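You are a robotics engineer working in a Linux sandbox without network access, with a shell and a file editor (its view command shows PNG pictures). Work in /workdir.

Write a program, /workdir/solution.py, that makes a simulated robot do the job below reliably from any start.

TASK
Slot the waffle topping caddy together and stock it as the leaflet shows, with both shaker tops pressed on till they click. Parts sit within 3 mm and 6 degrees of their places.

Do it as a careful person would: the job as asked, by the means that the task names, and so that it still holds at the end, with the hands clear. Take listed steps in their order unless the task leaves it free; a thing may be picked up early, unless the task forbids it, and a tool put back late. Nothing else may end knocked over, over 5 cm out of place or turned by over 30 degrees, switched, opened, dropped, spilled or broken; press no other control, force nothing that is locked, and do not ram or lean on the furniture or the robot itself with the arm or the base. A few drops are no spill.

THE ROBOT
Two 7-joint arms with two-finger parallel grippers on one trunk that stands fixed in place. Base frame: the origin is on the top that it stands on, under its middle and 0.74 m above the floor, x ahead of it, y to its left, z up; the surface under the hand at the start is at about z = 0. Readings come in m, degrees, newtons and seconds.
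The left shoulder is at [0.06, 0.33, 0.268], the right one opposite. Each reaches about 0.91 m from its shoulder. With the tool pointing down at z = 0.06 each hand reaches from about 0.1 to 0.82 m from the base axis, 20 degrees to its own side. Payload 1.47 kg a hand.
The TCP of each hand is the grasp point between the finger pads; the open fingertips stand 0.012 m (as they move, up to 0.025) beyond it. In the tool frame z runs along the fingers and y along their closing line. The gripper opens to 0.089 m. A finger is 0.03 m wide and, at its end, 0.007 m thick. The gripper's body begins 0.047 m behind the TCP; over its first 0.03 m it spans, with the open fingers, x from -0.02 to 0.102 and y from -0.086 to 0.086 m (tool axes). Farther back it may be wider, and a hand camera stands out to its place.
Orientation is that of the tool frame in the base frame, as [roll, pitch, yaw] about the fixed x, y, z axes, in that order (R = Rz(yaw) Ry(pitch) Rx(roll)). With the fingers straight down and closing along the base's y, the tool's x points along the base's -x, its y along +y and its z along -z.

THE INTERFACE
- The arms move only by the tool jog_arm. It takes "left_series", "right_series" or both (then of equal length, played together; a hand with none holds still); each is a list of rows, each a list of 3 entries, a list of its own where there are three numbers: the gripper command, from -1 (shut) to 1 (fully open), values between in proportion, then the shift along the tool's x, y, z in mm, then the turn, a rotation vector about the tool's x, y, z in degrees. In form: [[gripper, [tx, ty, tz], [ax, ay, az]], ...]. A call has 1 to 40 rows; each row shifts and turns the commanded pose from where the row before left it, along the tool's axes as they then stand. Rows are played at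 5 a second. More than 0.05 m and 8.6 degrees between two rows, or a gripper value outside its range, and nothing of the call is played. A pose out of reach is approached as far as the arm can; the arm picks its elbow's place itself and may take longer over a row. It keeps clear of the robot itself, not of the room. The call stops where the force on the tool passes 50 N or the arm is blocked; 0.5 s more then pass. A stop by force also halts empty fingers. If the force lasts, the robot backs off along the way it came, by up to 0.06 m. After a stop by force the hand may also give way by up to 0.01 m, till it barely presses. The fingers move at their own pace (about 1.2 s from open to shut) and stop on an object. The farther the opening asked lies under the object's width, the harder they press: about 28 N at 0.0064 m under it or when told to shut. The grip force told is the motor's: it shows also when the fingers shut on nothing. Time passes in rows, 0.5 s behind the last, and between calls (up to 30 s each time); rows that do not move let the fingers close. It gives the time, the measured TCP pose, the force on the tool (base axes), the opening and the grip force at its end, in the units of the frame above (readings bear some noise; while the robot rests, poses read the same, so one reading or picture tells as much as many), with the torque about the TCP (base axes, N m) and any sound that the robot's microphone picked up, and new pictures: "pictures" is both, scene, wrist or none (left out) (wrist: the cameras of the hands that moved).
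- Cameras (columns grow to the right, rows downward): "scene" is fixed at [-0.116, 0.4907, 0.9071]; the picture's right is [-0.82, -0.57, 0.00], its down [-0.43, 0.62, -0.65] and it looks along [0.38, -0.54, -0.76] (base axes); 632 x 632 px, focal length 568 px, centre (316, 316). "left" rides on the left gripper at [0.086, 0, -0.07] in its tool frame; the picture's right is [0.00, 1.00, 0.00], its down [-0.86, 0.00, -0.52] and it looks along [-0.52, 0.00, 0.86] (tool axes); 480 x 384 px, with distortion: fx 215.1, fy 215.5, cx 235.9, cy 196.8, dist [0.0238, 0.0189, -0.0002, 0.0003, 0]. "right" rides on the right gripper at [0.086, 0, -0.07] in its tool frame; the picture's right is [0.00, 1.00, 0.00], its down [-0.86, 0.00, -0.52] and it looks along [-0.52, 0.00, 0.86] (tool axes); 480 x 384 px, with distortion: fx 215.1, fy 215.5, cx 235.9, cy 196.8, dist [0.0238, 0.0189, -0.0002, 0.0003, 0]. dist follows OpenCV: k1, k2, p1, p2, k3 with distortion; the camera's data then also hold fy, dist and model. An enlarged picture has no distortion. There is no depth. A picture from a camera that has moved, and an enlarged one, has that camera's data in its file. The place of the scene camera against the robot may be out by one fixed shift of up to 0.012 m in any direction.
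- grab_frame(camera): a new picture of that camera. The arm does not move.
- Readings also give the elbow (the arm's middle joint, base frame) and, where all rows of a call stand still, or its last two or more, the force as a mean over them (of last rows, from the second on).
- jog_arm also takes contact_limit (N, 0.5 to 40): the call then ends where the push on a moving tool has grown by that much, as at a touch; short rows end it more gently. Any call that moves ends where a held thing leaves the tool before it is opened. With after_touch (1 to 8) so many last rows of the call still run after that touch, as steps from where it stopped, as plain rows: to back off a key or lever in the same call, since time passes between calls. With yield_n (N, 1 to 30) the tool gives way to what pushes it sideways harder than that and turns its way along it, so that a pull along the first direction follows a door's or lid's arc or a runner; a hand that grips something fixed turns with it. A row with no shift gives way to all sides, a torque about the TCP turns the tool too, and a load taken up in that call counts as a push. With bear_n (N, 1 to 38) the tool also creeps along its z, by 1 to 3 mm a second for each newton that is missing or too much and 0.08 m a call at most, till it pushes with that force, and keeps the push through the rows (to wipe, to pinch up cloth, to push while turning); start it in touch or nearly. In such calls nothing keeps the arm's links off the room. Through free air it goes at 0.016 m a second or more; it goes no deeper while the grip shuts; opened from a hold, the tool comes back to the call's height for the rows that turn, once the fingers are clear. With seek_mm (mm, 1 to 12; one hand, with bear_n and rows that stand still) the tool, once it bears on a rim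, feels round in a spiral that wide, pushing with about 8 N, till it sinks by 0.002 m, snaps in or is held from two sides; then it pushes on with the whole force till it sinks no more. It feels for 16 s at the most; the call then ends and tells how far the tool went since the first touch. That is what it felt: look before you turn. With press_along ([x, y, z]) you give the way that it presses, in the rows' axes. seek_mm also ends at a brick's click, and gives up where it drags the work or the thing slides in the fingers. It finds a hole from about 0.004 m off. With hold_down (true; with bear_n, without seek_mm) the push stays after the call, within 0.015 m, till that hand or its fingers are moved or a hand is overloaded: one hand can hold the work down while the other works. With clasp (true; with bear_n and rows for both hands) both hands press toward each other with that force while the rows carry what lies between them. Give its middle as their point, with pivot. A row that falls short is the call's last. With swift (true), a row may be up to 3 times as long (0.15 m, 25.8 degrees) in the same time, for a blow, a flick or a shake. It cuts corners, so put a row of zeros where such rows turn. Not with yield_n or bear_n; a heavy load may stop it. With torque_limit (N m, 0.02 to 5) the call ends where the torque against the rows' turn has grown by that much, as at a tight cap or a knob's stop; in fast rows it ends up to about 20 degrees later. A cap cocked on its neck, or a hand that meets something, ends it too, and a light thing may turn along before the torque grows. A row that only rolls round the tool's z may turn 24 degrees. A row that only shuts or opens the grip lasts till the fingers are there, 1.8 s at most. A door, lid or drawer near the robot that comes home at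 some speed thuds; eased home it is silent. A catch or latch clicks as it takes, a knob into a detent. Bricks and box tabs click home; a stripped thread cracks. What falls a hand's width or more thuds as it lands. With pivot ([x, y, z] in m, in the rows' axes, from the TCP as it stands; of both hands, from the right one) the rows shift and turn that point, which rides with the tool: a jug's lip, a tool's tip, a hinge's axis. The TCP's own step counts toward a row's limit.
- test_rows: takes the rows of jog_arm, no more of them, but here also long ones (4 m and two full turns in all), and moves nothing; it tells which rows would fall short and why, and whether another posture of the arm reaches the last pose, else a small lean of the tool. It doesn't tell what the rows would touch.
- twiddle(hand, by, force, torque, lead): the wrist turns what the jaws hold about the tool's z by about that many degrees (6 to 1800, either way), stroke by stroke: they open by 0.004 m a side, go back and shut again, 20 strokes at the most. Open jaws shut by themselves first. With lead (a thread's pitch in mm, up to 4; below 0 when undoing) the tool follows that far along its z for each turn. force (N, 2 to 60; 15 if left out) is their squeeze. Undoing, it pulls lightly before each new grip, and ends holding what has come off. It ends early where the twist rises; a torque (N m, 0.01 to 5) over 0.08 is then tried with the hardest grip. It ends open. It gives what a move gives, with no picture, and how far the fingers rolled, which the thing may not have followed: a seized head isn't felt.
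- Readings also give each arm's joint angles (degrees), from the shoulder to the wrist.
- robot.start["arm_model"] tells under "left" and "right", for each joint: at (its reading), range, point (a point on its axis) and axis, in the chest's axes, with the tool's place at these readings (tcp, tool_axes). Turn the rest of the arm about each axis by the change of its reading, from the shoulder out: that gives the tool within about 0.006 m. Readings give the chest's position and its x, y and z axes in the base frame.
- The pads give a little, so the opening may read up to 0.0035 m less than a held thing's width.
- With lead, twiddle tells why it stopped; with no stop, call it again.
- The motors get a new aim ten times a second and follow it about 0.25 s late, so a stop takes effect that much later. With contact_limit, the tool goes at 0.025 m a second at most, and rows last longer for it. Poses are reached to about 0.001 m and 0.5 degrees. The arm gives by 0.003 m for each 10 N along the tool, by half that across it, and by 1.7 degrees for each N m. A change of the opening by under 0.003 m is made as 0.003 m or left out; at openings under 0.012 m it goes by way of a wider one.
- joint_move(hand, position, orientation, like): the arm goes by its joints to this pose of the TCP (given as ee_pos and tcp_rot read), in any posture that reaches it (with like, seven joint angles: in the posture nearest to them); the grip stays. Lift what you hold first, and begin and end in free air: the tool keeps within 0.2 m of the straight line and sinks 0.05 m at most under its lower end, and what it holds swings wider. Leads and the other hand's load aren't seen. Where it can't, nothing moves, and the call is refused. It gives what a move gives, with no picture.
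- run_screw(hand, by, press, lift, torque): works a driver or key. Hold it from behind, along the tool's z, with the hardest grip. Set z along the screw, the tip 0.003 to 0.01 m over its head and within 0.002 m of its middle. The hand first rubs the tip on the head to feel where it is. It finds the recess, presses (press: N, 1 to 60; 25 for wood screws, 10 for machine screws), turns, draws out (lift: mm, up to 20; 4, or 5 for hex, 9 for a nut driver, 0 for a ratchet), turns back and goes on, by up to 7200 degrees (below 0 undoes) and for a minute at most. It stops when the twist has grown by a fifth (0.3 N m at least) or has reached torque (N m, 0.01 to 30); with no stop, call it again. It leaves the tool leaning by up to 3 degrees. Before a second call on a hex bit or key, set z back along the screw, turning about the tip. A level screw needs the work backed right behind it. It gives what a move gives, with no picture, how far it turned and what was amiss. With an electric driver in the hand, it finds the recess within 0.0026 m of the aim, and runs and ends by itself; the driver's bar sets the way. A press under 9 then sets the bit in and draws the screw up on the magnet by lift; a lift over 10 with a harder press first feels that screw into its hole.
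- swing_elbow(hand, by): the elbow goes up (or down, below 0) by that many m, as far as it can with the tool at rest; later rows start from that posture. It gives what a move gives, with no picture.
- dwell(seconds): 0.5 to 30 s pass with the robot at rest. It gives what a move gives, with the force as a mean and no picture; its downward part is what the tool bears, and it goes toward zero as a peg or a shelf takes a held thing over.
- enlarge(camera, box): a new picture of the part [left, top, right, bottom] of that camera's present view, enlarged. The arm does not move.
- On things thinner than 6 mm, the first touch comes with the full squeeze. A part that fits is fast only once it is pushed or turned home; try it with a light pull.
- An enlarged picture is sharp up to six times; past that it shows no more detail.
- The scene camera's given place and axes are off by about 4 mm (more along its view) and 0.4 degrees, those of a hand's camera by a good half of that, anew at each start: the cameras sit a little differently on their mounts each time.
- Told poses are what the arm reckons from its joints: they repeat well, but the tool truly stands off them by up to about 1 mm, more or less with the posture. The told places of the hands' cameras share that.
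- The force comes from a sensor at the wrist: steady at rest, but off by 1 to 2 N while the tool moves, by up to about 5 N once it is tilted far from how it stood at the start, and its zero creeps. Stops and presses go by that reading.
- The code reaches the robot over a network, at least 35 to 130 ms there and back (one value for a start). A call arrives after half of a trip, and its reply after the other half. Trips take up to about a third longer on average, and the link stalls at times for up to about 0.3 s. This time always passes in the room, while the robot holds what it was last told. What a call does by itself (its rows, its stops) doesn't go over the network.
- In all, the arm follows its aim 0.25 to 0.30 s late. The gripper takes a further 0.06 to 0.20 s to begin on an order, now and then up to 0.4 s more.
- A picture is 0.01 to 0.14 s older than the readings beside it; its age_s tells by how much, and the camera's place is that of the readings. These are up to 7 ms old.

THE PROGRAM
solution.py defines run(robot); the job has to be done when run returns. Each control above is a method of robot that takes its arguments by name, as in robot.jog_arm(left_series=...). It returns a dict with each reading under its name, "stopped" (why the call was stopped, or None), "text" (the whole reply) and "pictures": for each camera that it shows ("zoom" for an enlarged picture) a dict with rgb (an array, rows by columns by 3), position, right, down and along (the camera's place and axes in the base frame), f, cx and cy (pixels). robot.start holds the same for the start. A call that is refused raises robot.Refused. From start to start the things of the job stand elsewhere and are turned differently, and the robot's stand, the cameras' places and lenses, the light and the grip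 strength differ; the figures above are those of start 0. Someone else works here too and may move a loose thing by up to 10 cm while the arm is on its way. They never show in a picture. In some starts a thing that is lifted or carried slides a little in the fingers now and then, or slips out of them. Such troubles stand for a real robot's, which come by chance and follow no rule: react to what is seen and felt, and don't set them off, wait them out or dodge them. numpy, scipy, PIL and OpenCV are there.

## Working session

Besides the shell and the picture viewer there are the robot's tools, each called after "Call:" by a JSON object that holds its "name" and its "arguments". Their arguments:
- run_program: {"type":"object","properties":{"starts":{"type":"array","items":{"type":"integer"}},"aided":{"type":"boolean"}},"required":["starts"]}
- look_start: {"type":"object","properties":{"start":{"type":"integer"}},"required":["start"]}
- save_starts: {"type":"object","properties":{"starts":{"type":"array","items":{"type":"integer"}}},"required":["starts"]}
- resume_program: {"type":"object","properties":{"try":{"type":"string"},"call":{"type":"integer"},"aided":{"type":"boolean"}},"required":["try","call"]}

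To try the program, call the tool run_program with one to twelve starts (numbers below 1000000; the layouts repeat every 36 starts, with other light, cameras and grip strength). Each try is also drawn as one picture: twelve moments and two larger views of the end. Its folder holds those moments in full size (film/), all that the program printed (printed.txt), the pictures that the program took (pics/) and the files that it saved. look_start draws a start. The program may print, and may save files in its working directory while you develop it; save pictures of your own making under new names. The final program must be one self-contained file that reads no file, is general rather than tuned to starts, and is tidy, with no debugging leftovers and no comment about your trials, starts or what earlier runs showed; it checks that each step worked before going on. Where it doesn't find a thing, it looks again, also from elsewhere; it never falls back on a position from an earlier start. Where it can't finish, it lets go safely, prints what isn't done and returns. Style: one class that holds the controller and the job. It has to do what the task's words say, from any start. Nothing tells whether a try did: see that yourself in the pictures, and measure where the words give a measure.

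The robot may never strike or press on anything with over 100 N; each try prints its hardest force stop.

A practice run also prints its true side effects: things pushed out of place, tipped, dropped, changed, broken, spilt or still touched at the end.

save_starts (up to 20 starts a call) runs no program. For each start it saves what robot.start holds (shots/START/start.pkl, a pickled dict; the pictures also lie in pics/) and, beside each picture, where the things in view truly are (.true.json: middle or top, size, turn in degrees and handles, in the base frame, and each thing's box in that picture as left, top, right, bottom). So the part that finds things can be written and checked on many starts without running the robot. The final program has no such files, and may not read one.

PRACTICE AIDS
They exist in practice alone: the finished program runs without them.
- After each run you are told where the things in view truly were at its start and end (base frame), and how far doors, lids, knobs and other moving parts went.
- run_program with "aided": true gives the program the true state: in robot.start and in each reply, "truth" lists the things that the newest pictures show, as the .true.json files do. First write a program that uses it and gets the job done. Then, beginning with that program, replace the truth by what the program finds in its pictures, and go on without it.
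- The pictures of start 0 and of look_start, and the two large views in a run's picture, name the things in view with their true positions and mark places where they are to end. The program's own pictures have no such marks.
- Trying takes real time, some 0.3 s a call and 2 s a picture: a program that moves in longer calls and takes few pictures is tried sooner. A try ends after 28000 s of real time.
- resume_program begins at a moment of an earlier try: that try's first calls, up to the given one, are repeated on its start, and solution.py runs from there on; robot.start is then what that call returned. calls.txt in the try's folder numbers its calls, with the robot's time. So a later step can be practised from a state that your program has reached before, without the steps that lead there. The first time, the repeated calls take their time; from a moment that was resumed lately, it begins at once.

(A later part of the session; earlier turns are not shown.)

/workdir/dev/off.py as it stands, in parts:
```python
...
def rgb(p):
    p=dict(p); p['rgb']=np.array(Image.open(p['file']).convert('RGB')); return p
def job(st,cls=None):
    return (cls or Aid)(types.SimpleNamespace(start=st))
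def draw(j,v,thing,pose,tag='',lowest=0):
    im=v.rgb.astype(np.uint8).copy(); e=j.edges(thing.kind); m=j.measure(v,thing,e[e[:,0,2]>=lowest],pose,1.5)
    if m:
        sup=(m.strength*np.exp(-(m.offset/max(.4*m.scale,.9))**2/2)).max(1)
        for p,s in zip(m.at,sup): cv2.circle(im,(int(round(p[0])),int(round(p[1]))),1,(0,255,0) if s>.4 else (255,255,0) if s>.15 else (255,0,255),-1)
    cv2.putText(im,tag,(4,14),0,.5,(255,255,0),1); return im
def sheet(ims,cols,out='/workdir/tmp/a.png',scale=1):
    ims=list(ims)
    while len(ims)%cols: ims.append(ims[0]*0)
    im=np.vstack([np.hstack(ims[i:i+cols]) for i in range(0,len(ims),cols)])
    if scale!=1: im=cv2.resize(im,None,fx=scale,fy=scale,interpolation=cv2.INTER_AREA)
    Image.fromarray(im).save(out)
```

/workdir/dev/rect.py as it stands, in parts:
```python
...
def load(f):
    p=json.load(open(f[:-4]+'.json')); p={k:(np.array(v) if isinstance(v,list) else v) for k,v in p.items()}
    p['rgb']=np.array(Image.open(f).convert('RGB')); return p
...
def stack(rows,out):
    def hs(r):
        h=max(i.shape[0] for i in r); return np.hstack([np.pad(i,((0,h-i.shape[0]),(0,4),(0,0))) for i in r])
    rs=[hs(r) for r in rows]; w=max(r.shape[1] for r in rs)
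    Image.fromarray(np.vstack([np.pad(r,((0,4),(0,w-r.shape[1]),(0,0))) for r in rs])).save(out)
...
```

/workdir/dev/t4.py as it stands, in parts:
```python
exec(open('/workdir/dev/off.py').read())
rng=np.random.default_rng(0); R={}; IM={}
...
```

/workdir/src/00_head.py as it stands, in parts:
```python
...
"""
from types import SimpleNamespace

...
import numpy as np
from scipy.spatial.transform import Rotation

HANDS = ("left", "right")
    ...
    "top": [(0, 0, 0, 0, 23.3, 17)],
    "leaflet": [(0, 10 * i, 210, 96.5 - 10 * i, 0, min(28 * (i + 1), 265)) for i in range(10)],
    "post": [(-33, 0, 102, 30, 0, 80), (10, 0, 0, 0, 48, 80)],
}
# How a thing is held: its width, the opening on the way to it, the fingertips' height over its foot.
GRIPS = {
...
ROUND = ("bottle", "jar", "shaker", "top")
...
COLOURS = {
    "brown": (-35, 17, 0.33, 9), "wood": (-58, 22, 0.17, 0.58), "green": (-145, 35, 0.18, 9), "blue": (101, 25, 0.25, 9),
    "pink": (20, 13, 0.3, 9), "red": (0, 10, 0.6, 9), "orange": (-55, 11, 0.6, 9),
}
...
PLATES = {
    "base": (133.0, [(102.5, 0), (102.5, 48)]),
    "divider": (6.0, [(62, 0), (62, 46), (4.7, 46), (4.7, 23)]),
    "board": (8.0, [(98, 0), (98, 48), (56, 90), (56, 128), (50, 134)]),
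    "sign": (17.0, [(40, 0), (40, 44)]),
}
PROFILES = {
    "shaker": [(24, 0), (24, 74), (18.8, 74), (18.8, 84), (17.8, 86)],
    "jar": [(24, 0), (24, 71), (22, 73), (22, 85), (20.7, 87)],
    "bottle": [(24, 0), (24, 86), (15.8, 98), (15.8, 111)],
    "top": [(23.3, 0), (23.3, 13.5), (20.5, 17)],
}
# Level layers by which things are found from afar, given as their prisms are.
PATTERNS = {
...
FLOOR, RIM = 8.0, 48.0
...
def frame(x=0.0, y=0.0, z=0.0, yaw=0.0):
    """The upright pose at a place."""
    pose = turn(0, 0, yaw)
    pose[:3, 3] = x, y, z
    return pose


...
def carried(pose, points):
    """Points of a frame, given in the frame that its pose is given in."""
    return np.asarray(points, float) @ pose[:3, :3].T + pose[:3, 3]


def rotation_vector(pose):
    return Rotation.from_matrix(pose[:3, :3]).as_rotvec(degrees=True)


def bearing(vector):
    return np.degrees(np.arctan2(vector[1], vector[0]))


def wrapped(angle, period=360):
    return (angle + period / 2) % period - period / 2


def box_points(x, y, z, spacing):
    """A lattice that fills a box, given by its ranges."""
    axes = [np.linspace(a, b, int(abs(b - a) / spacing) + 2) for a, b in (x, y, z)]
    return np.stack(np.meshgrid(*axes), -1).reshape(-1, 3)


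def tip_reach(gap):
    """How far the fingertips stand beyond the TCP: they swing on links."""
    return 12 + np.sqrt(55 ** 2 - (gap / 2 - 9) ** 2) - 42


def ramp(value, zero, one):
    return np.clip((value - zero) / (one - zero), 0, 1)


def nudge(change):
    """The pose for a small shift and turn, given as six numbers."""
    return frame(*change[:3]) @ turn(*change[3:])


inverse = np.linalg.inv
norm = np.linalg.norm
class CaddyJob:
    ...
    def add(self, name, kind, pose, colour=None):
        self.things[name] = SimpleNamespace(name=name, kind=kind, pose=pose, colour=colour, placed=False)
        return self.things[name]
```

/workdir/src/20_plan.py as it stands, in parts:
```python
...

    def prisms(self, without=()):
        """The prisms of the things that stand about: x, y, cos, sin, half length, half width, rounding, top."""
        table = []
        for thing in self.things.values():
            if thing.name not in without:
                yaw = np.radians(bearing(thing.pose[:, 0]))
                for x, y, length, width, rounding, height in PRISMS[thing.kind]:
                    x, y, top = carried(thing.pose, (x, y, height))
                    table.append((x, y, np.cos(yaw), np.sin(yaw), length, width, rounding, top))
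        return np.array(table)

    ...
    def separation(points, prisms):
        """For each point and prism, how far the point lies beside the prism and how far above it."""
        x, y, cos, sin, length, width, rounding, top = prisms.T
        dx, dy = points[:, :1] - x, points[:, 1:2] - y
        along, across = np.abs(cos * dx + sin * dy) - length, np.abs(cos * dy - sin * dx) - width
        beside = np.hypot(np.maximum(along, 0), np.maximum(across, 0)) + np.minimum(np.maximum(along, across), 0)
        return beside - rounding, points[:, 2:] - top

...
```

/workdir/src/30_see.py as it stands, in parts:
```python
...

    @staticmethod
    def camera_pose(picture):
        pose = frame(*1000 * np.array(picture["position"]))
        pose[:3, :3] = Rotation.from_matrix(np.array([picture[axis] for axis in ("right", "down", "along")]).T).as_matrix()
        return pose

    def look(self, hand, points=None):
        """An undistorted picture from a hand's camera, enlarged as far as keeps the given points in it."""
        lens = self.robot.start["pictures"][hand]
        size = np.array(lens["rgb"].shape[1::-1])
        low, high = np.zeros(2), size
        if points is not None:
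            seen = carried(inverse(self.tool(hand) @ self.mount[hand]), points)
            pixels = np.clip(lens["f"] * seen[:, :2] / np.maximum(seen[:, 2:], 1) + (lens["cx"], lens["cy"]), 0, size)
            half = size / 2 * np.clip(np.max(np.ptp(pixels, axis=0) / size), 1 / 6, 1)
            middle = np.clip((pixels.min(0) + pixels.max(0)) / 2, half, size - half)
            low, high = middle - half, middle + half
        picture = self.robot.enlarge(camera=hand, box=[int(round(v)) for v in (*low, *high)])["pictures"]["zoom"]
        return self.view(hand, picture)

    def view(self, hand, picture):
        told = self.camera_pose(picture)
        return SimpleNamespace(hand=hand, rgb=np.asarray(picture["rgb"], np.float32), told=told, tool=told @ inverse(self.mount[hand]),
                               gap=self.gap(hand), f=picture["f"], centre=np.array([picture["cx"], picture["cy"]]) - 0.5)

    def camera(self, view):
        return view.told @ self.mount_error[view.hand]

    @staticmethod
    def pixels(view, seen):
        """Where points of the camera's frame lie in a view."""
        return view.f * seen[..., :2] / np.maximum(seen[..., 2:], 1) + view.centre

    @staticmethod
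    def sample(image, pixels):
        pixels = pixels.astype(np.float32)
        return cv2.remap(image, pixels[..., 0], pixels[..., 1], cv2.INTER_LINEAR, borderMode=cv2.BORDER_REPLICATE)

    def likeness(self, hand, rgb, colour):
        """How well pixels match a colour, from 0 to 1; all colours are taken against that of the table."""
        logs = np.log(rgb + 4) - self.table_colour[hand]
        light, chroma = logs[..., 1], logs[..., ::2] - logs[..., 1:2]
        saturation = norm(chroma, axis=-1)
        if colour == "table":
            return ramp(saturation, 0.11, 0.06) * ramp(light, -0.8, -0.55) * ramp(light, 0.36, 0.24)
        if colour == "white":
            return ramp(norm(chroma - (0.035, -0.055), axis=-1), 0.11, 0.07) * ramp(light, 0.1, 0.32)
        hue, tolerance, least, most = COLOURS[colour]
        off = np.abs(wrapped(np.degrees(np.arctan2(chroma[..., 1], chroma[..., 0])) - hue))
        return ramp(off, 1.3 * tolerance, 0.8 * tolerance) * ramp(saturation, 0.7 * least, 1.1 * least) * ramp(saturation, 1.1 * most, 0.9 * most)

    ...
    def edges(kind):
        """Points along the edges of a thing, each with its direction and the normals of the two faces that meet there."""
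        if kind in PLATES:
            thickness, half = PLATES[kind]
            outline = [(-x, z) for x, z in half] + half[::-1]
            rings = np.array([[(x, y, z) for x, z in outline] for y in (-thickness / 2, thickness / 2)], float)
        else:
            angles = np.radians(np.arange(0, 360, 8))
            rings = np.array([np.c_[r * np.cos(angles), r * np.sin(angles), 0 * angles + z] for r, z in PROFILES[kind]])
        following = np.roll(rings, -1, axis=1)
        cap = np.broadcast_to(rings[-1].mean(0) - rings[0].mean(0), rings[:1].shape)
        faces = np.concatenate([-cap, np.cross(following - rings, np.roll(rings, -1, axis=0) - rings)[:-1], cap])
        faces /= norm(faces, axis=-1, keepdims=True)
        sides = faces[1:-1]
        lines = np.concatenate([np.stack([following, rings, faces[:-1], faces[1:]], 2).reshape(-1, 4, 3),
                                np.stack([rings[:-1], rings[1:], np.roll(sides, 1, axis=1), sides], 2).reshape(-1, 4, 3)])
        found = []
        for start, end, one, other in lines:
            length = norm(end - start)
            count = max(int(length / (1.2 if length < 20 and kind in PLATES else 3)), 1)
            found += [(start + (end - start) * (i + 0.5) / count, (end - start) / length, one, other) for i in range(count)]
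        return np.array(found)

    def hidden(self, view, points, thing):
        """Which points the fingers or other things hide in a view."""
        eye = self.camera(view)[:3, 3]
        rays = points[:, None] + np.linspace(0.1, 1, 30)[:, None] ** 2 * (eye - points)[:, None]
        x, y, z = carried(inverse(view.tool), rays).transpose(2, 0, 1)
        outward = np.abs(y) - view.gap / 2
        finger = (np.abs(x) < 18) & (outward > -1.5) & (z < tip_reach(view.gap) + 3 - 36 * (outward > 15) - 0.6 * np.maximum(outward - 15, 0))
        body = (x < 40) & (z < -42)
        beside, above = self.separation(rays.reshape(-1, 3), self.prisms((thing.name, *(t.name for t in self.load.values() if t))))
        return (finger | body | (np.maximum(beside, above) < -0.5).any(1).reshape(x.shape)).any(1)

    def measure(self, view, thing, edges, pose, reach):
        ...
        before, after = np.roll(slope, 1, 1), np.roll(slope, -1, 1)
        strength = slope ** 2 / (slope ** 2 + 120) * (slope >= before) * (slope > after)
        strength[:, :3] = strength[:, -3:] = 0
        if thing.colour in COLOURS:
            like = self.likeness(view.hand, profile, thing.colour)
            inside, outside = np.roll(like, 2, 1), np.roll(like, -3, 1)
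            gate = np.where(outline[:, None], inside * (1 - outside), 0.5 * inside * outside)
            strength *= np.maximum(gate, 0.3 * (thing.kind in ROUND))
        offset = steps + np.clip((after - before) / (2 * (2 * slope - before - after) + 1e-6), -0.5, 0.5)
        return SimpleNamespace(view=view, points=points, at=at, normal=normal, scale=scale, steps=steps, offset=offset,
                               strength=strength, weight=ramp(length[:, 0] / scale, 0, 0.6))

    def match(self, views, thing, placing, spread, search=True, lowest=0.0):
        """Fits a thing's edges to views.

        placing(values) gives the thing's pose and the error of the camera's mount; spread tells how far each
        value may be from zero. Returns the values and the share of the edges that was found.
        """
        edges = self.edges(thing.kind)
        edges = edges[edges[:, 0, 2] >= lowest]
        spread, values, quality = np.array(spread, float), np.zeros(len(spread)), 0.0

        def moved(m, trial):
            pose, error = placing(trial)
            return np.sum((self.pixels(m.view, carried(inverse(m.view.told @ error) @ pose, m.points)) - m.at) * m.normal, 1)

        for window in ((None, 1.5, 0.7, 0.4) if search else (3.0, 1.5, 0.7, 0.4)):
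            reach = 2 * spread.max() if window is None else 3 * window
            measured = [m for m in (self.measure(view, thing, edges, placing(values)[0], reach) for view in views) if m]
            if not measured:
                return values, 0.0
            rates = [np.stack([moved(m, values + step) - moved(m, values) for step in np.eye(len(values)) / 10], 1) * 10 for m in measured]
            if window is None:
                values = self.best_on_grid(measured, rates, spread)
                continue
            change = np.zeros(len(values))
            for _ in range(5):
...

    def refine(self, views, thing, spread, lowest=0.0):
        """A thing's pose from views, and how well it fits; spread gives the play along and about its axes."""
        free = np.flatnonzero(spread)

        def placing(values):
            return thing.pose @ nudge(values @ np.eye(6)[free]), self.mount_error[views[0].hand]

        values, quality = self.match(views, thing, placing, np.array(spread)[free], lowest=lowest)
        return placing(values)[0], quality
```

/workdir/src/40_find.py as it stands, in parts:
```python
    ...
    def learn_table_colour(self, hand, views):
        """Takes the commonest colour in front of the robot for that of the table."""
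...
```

View /workdir/tmp/a.png

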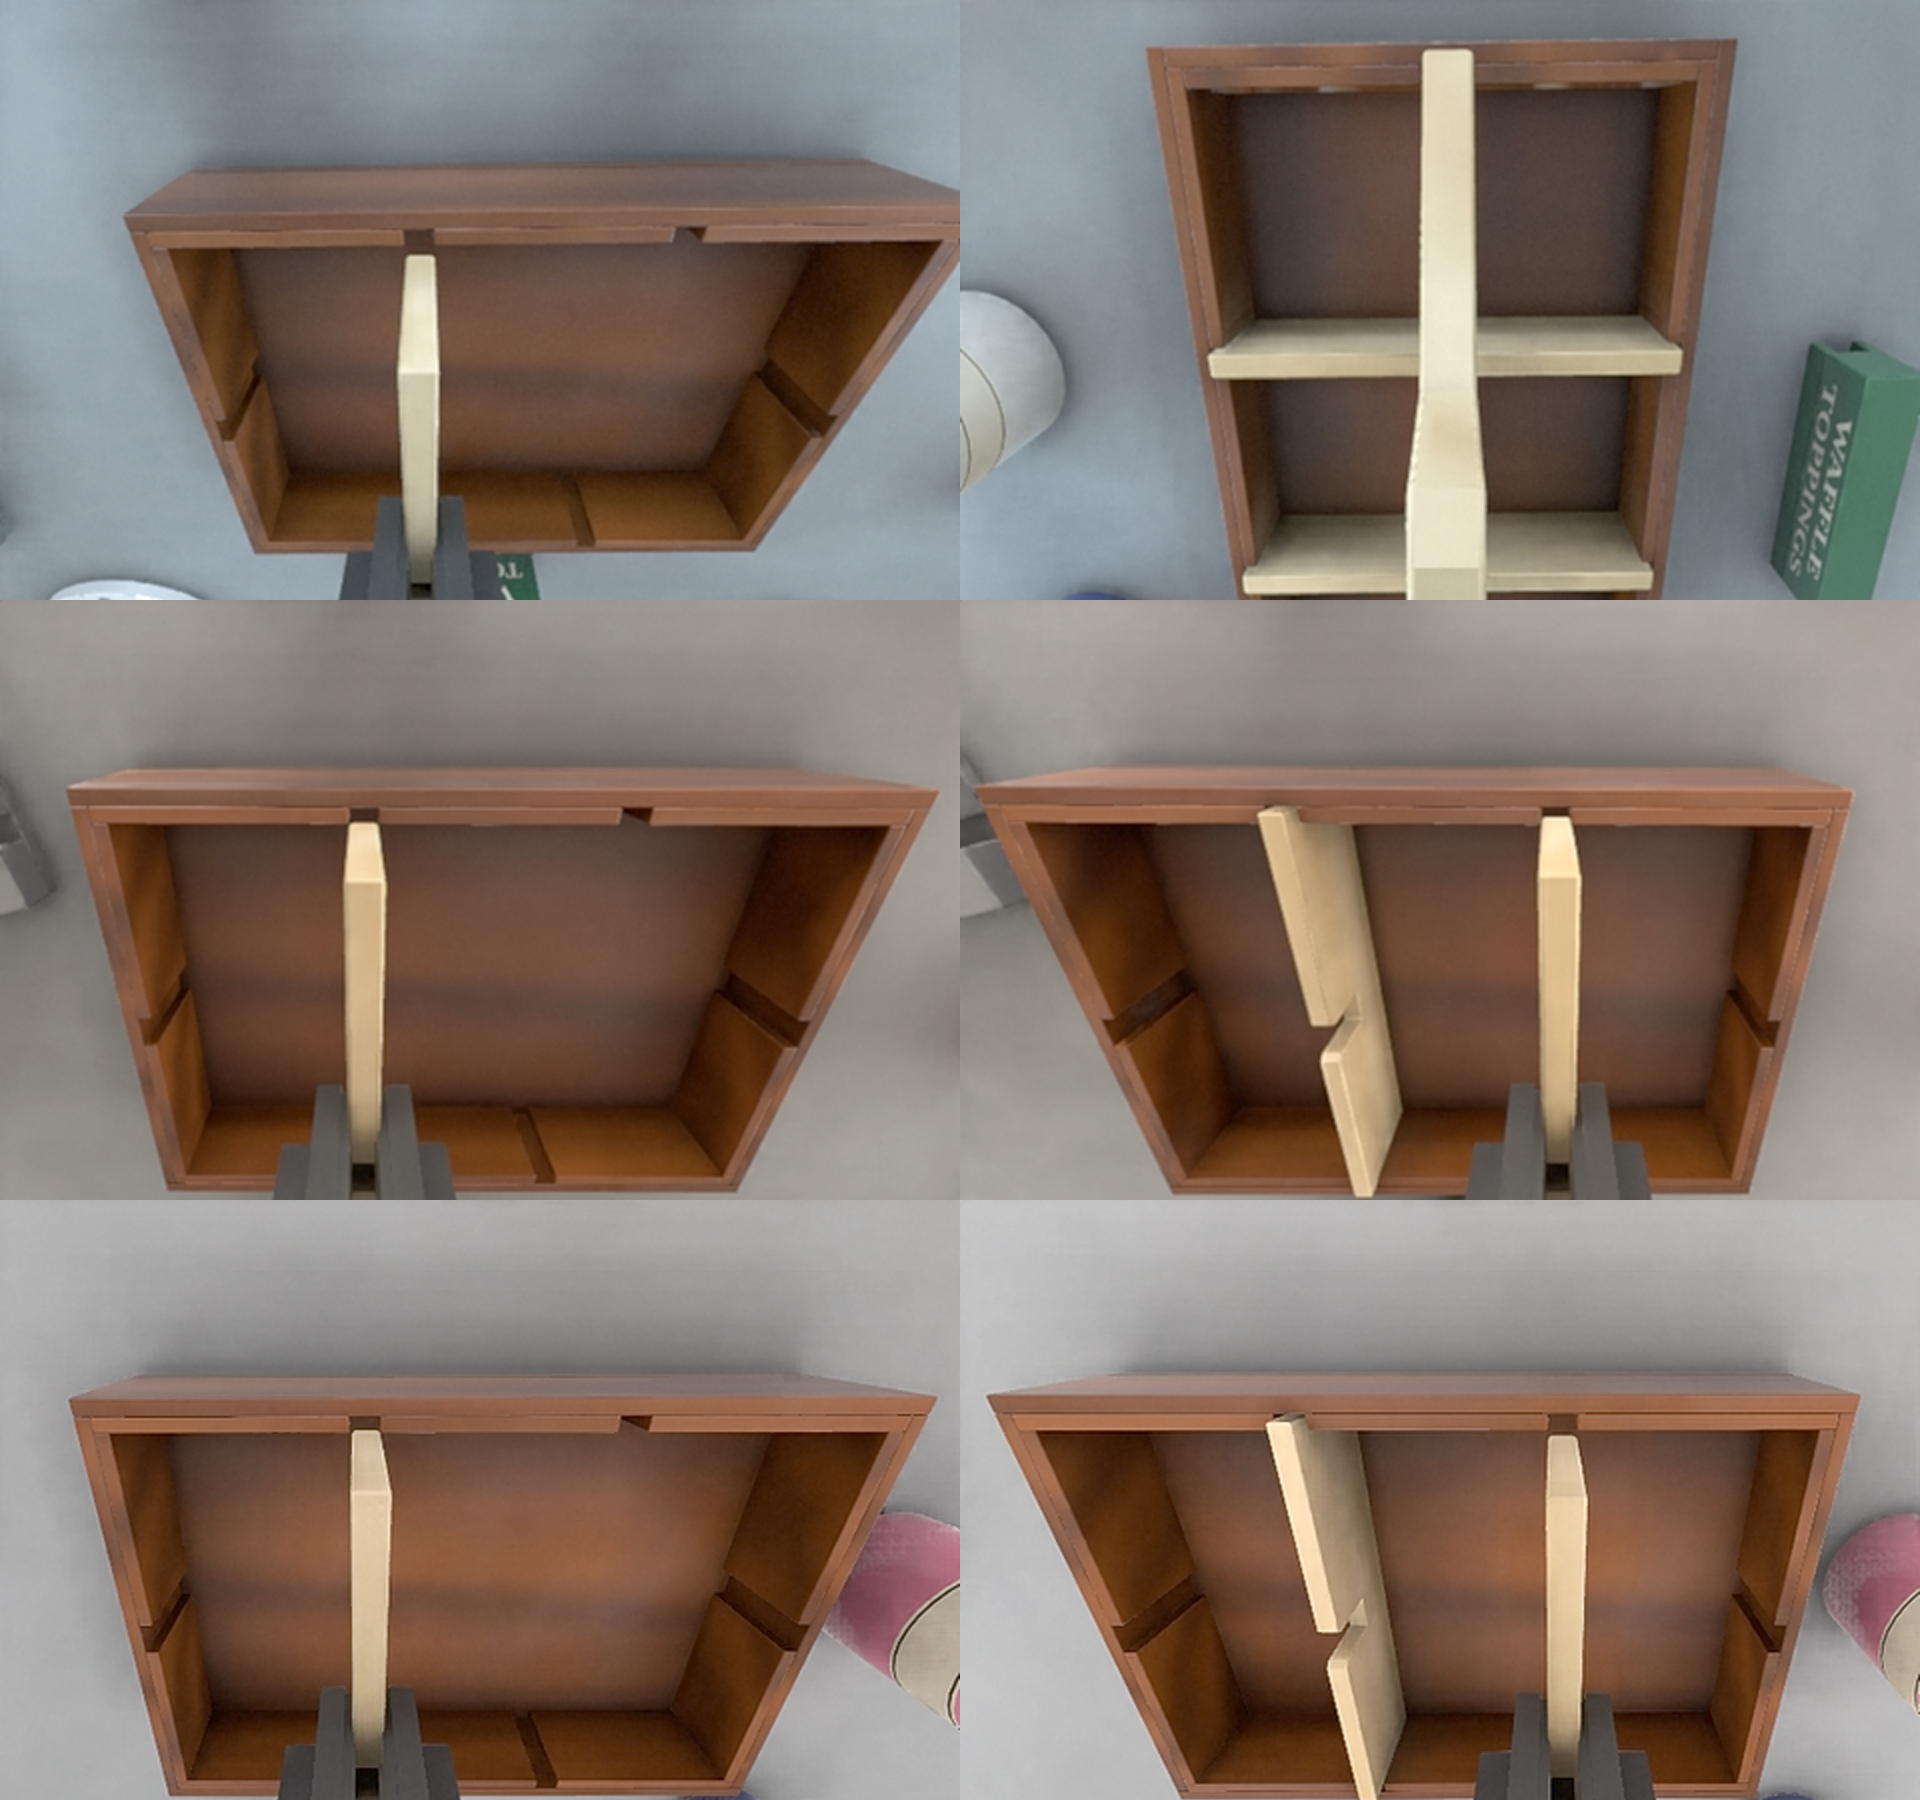

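```bash
cd /workdir
python - <<'EOF'
p='/workdir/src/00_head.py'; s=open(p).read()
s=s.replace('''"leaflet": [(0, 10 * i, 210, 96.5 - 10 * i, 0, min(28 * (i + 1), 265)) for i in range(10)],''','''"leaflet": [(0, 7.4 * i, 215, 102 - 7.4 * i, 0, 26.5 * (i + 1)) for i in range(10)],''')
s=s.replace('''    "post": [(-33, 0, 102, 30, 0, 80), (10, 0, 0, 0, 48, 80)],
''','''    "post": [(-33, 0, 102, 30, 0, 80), (10, 0, 0, 0, 48, 80)],
    "arm": [(0, 0, 0, 0, 63, 15), (0, 0, 0, 0, 48, 150)],
''')
s=s.replace('''[(62, 0), (62, 46), (4.7, 46), (4.7, 23)]''','''[(62, 0), (62, 46)]''')
s=s.replace('''    "top": [(23.3, 0), (23.3, 13.5), (20.5, 17)],
''','')
s=s.replace("from types import SimpleNamespace","from functools import lru_cache\nfrom types import SimpleNamespace")
open(p,'w').write(s)
p='/workdir/src/30_see.py'; s=open(p).read()
s=s.replace('''    def likeness(self, hand, rgb, colour):
        """How well pixels match a colour, from 0 to 1; all colours are taken against that of the table."""''','''    def likeness(self, hand, rgb, colour, faint=False):
        """How well pixels match a colour, or a faint shade of it, from 0 to 1; colours are taken against the table's."""''')
s=s.replace('''        off = np.abs(wrapped(np.degrees(np.arctan2(chroma''','''        if faint:
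            tolerance, least = 1.3 * tolerance, 0.17
        off = np.abs(wrapped(np.degrees(np.arctan2(chroma''')
s=s.replace('''    @staticmethod
    def edges(kind):''','''    @staticmethod
    @lru_cache
    def edges(kind):''')
s=s.replace('''        found = []
        for start, end, one, other in lines:''','''        if kind == "base":
            corners = np.array([(94.5, 58.5, RIM), (-94.5, 58.5, RIM), (-94.5, -58.5, RIM), (94.5, -58.5, RIM)])
            inner = [(b, a, (0, 0, 1), np.cross((0, 0, 1), b - a) / norm(b - a)) for a, b in zip(corners, np.roll(corners, -1, 0))]
            lines = np.concatenate([lines, inner])
        found = []
        for start, end, one, other in lines:''')
a=s.index('    def hidden('); b=s.index('        offset = steps + np.clip')
s=s[:a]+'''    @staticmethod
    def within(kind, points):
        """Which points of a thing's own frame lie inside it."""
        x, y, z = np.moveaxis(points, -1, 0)
        halves, heights = zip(*(PLATES[kind][1] if kind in PLATES else PROFILES[kind]))
        half = np.interp(z + 0.3, heights, halves, 0, 0) - 0.3
        return (np.abs(x) < half) & (np.abs(y) < PLATES[kind][0] / 2 - 0.3) if kind in PLATES else np.hypot(x, y) < half

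    def hidden(self, view, thing, pose, points):
        """Which points of a thing are hidden in a view by the gripper, by other things or by the thing itself."""
        eye = carried(inverse(pose), self.camera(view)[:3, 3])
        rays = points[:, None] + np.linspace(0.1, 1, 30)[:, None] ** 2 * (eye - points)[:, None]
        x, y, z = np.moveaxis(carried(inverse(view.tool) @ pose, rays), -1, 0)
        outward = np.abs(y) - view.gap / 2
        ends = tip_reach(view.gap) + 3 - 36 * (outward > 15) - 0.6 * np.maximum(outward - 15, 0)
        covered = (np.abs(x) < 18) & (outward > -1.5) & (z < ends) | (x < 40) & (z < -42)
        prisms = self.prisms((thing.name, "rest"), near=(carried(pose, (0, 0, 0)), 350))
        beside, above = self.separation(carried(pose, rays).reshape(-1, 3), prisms)
        covered |= (np.maximum(beside, above) < -0.5).any(1).reshape(x.shape)
        return (covered | self.within(thing.kind, rays) & (thing.kind != "base")).any(1)

    def measure(self, view, thing, pose, reach):
        """Finds the edges of the picture that lie within reach of a thing's edges, square to them."""
        camera = self.camera(view)
        points, along, one, other = self.edges(thing.kind).transpose(1, 0, 2)
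        sight = carried(inverse(pose), camera[:3, 3]) - points
        front = np.stack([np.sum(sight * one, 1), np.sum(sight * other, 1)]) > 0
        bend = np.sum(one * other, 1, keepdims=True)
        inner = (thing.kind == "base") & np.all(np.abs(points[:, :2]) < (99, 63), 1)
        outline = (front[0] != front[1]) | inner
        crease = front.all(0) & (bend[:, 0] < 0.9) & (thing.kind != "base")
        to_camera = inverse(camera) @ pose
        at = self.pixels(view, carried(to_camera, points))
        keep = (outline | crease) & (np.sum(np.cross(one, other) * along, 1) > 0)
        keep &= np.all((at > 4) & (at < np.array(view.rgb.shape[1::-1]) - 5), 1)
        keep[keep] = ~self.hidden(view, thing, pose, points[keep])
        if keep.sum() < 8:
            return None
        inward = np.where(front[0, :, None], bend * one - other, bend * other - one)[keep]
        points, at, outline = points[keep], at[keep], outline[keep]
        tangent = self.pixels(view, carried(to_camera, points + along[keep])) - at
        length = norm(tangent, axis=1, keepdims=True)
        tangent /= length + 1e-9
        normal = tangent[:, ::-1] * (1, -1)
        normal *= -np.sign(np.sum(normal * (self.pixels(view, carried(to_camera, points + inward)) - at), 1, keepdims=True))
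        scale = view.f / np.median(carried(to_camera, points)[:, 2])
        steps = np.arange(-int(reach * scale) - 6, int(reach * scale) + 7)
        smooth = cv2.GaussianBlur(view.rgb, (0, 0), 0.7)
        line = at[:, None] + steps[:, None] * normal[:, None]
        profile = np.mean([self.sample(smooth, line + side * tangent[:, None]) for side in (-2, -1, 0, 1, 2)], 0)
        slope = norm(np.roll(profile, -1, 1) - np.roll(profile, 1, 1), axis=2) * 150 / (profile.mean(2) + 50)
        before, after = np.roll(slope, 1, 1), np.roll(slope, -1, 1)
        strength = slope ** 2 / (slope ** 2 + 60) * (slope >= before) * (slope > after)
        strength[:, :3] = strength[:, -3:] = 0
        if thing.colour in COLOURS:
            like, light = self.likeness(view.hand, profile, thing.colour, faint=True), np.log(profile.mean(2) + 4)
            darker = ramp(np.roll(light, 3, 1) - np.roll(light, -3, 1), 0.05, 0.3)
            gate = np.roll(like, 2, 1) * np.where(outline[:, None], np.maximum(1 - np.roll(like, -3, 1), darker), 0.7)
            strength *= np.maximum(gate, 0.6 * (thing.kind in ROUND))
'''+s[b:]
s=s.replace("def match(self, views, thing, placing, spread, search=True, lowest=0.0):","def match(self, views, thing, placing, spread, search=True):")
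s=s.replace('''        edges = self.edges(thing.kind)
        edges = edges[edges[:, 0, 2] >= lowest]
''','')
s=s.replace("self.measure(view, thing, edges, placing(values)[0], reach)","self.measure(view, thing, placing(values)[0], reach)")
a=s.index('    def refine(')
s=s[:a]+'''    def match_holes(self, view, placing, spread):
        """Fits the ring of holes in a shaker top to a view, as match does with edges."""
        spread = np.array(spread, float)

        def on_face(values, pixels):
            camera = inverse(placing(values)[0] @ frame(z=TOP_HEIGHT)) @ self.camera(view)
            rays = np.c_[(pixels - view.centre) / view.f, np.ones(len(pixels))] @ camera[:3, :3].T
            return camera[:2, 3] - rays[:, :2] * camera[2, 3] / rays[:, 2:]

        size = view.f / norm(carried(placing(0 * spread)[0], (0, 0, TOP_HEIGHT)) - view.told[:3, 3])
        light = np.log(view.rgb.mean(2) + 4)
        spots = cv2.GaussianBlur(light, (0, 0), 1.4 * size) - cv2.GaussianBlur(light, (0, 0), 0.5 * size)
        rows, columns = np.nonzero((spots > 0.05) & (spots == cv2.dilate(spots, np.ones((2 * int(1.2 * size) + 1,) * 2))))
        dy, dx = np.gradient(spots)
        bends = np.c_[np.gradient(dx, axis=1)[rows, columns], np.gradient(dy, axis=0)[rows, columns]]
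        pixels = np.c_[columns, rows] - np.clip(np.c_[dx[rows, columns], dy[rows, columns]] / np.minimum(bends, -1e-6), -1, 1)
        pixels = pixels[(bends.max(1) < 0.2 * bends.min(1)) & (norm(on_face(0 * spread, pixels), axis=1) < 2 * spread.max() + 12)]
        if len(pixels) < 7:
            return 0 * spread, 0.0
        places = on_face(0 * spread, pixels)
        middles = box_points(*[(-2 * spread.max(), 2 * spread.max())] * 2, (0, 0), 0.5)[::2, :2]
        misses = np.abs(norm(places - middles[:, None], axis=2) - HOLE_RING)
        ring = pixels[misses[np.exp(-misses ** 2).sum(1).argmax()] < 1.3]
        if len(ring) < 7:
            return 0 * spread, 0.0

        def residuals(values):
            holes = on_face(values, ring) @ (1, 1j)
            phase = np.mean(np.exp(12j * np.angle(holes)))
            return np.r_[np.abs(holes) - HOLE_RING, np.angle(np.exp(12j * np.angle(holes)) / phase) * HOLE_RING / 12, 0.05 * values / spread]

        values = least_squares(lambda v: np.r_[residuals(v)[:len(ring)], 0.05 * v / spread], 0 * spread, loss="soft_l1", f_scale=0.2).x
        fit = least_squares(residuals, values, loss="cauchy", f_scale=0.15)
        return fit.x, np.sum(np.hypot(*fit.fun[:2 * len(ring)].reshape(2, -1)) < 0.5) / 12

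    def refine(self, view, thing, spread, about=0.0):
        """A thing's pose from a view and how well it fits; spread gives its play along and about its axes at a height."""
        free = np.flatnonzero(spread)

        def placing(values):
            return thing.pose @ frame(z=about) @ nudge(values @ np.eye(6)[free]) @ frame(z=-about), self.mount_error[view.hand]

        if thing.kind == "top":
            values, quality = self.match_holes(view, placing, np.array(spread)[free])
        else:
            values, quality = self.match([view], thing, placing, np.array(spread)[free])
        return placing(values)[0], quality
'''
open(p,'w').write(s)
p='/workdir/src/00_head.py'; s=open(p).read()
s=s.replace("from scipy.spatial","from scipy.optimize import least_squares\nfrom scipy.spatial")
s=s.replace("# Level layers by","TOP_HEIGHT, HOLE_RING = 17.0, 9.1\n# Level layers by")
open(p,'w').write(s)
p='/workdir/src/20_plan.py'; s=open(p).read()
s=s.replace('''    def prisms(self, without=()):''','''    def prisms(self, without=(), near=None):''').replace('''            if thing.name not in without:
''','''            if thing.name not in without and (near is None or norm(thing.pose[:2, 3] - near[0][:2]) < near[1]):
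''').replace("return np.array(table)","return np.reshape(table, (-1, 8))")
open(p,'w').write(s)
p='/workdir/dev/off.py'; s=open(p).read()
s=s.replace("e=j.edges(thing.kind); m=j.measure(v,thing,e[e[:,0,2]>=lowest],pose,1.5)","""m=thing.kind!='top' and j.measure(v,thing,pose,1.5)
    if thing.kind=='top':
        a=np.arange(0,6.28,.1); cv2.polylines(im,[j.pixels(v,carried(inverse(j.camera(v))@pose,np.c_[9.1*np.cos(a),9.1*np.sin(a),0*a+17])).round().astype(np.int32)],True,(0,255,0))""")
open(p,'w').write(s)
EOF
cat > dev/cal.py <<'EOF'
exec(open('/workdir/dev/off.py').read())
st=pickle.load(open('shots/0/start.pkl','rb')); log=pickle.load(open('runs/010_start0/log.pkl','rb'))
if isinstance(log,tuple): log=log[0]
j=job(st); base=j.add('base','base',frame(289,14,0,-93),'brown'); ims=[]
E=j.edges('base'); E0=E.copy(); inner=np.all(np.abs(E[:,0,:2])<(99,63),1)
for h in HANDS:
    V=[]
    for tag,hh,r,p in log:
        if hh==h and tag=='basez': j.reading=r; V.append(j.view(h,p))
    j.learn_table_colour(h,V)
    for d,dz in((0,0),(.4,0),(-.4,0),(0,-1)):
        E[:]=E0; E[inner,0]+=E[inner,3]*d+(0,0,dz); j.mount_error[h]=np.eye(4); base.pose=frame(289,14,0,-93)
        for it in range(2):
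            e0=j.mount_error[h]
            pl=lambda x:(base.pose@frame(x[0],x[1],0,x[2]),e0@nudge(x[3:]))
            x,q=j.match(V,base,pl,(5,5,2,3,3,3,.4,.4,.4),search=False); base.pose,j.mount_error[h]=pl(x)
        R=np.array([np.r_[p[:2,3],bearing(p[:,0]),q] for p,q in(j.refine(v,base,(8,8,0,0,0,3)) for v in V)])
        print(d,dz,base.pose[:2,3],round(bearing(base.pose[:,0]),2),j.mount_error[h][:3,3],rotation_vector(j.mount_error[h]),round(q,3),'sd',R.std(0)[:3])
        if d==dz==0: ims+=[draw(j,v,base,base.pose) for v in V[3:7]]
sheet(ims,4)
EOF
python dev/cal.py
```

```text
0 0 [289.01  13.78] -93.67 [-1.72 -1.06 -0.12] [-0.05 -0.16  0.14] 0.797 sd [0.2  0.09 0.02]
0.4 0 [289.08  13.71] -93.73 [-0.94 -0.6   0.63] [ 0.06 -0.3   0.15] 0.766 sd [0.2  0.13 0.05]
-0.4 0 [288.95  13.79] -93.65 [-1.76 -1.33 -0.72] [-0.12 -0.15  0.13] 0.775 sd [0.21 0.11 0.02]
0 -1 [289.04  13.78] -93.65 [-1.76 -1.02  0.21] [-0.01 -0.14  0.11] 0.779 sd [0.2  0.1  0.02]
0 0 [288.88  13.77] -93.48 [ 1.21 -0.48 -2.96] [ 0.11 -0.02  0.  ] 0.833 sd [0.15 0.11 0.02]
0.4 0 [288.86  13.77] -93.42 [ 0.93  0.04 -2.34] [ 0.23  0.04 -0.03] 0.791 sd [0.18 0.1  0.03]
-0.4 0 [288.84  13.78] -93.58 [ 2.   -1.24 -3.64] [-0.06 -0.18  0.05] 0.816 sd [0.13 0.15 0.04]
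0 -1 [288.88  13.78] -93.47 [ 1.15 -0.45 -2.6 ] [ 0.15 -0.01  0.01] 0.803 sd [0.16 0.12 0.02]
```

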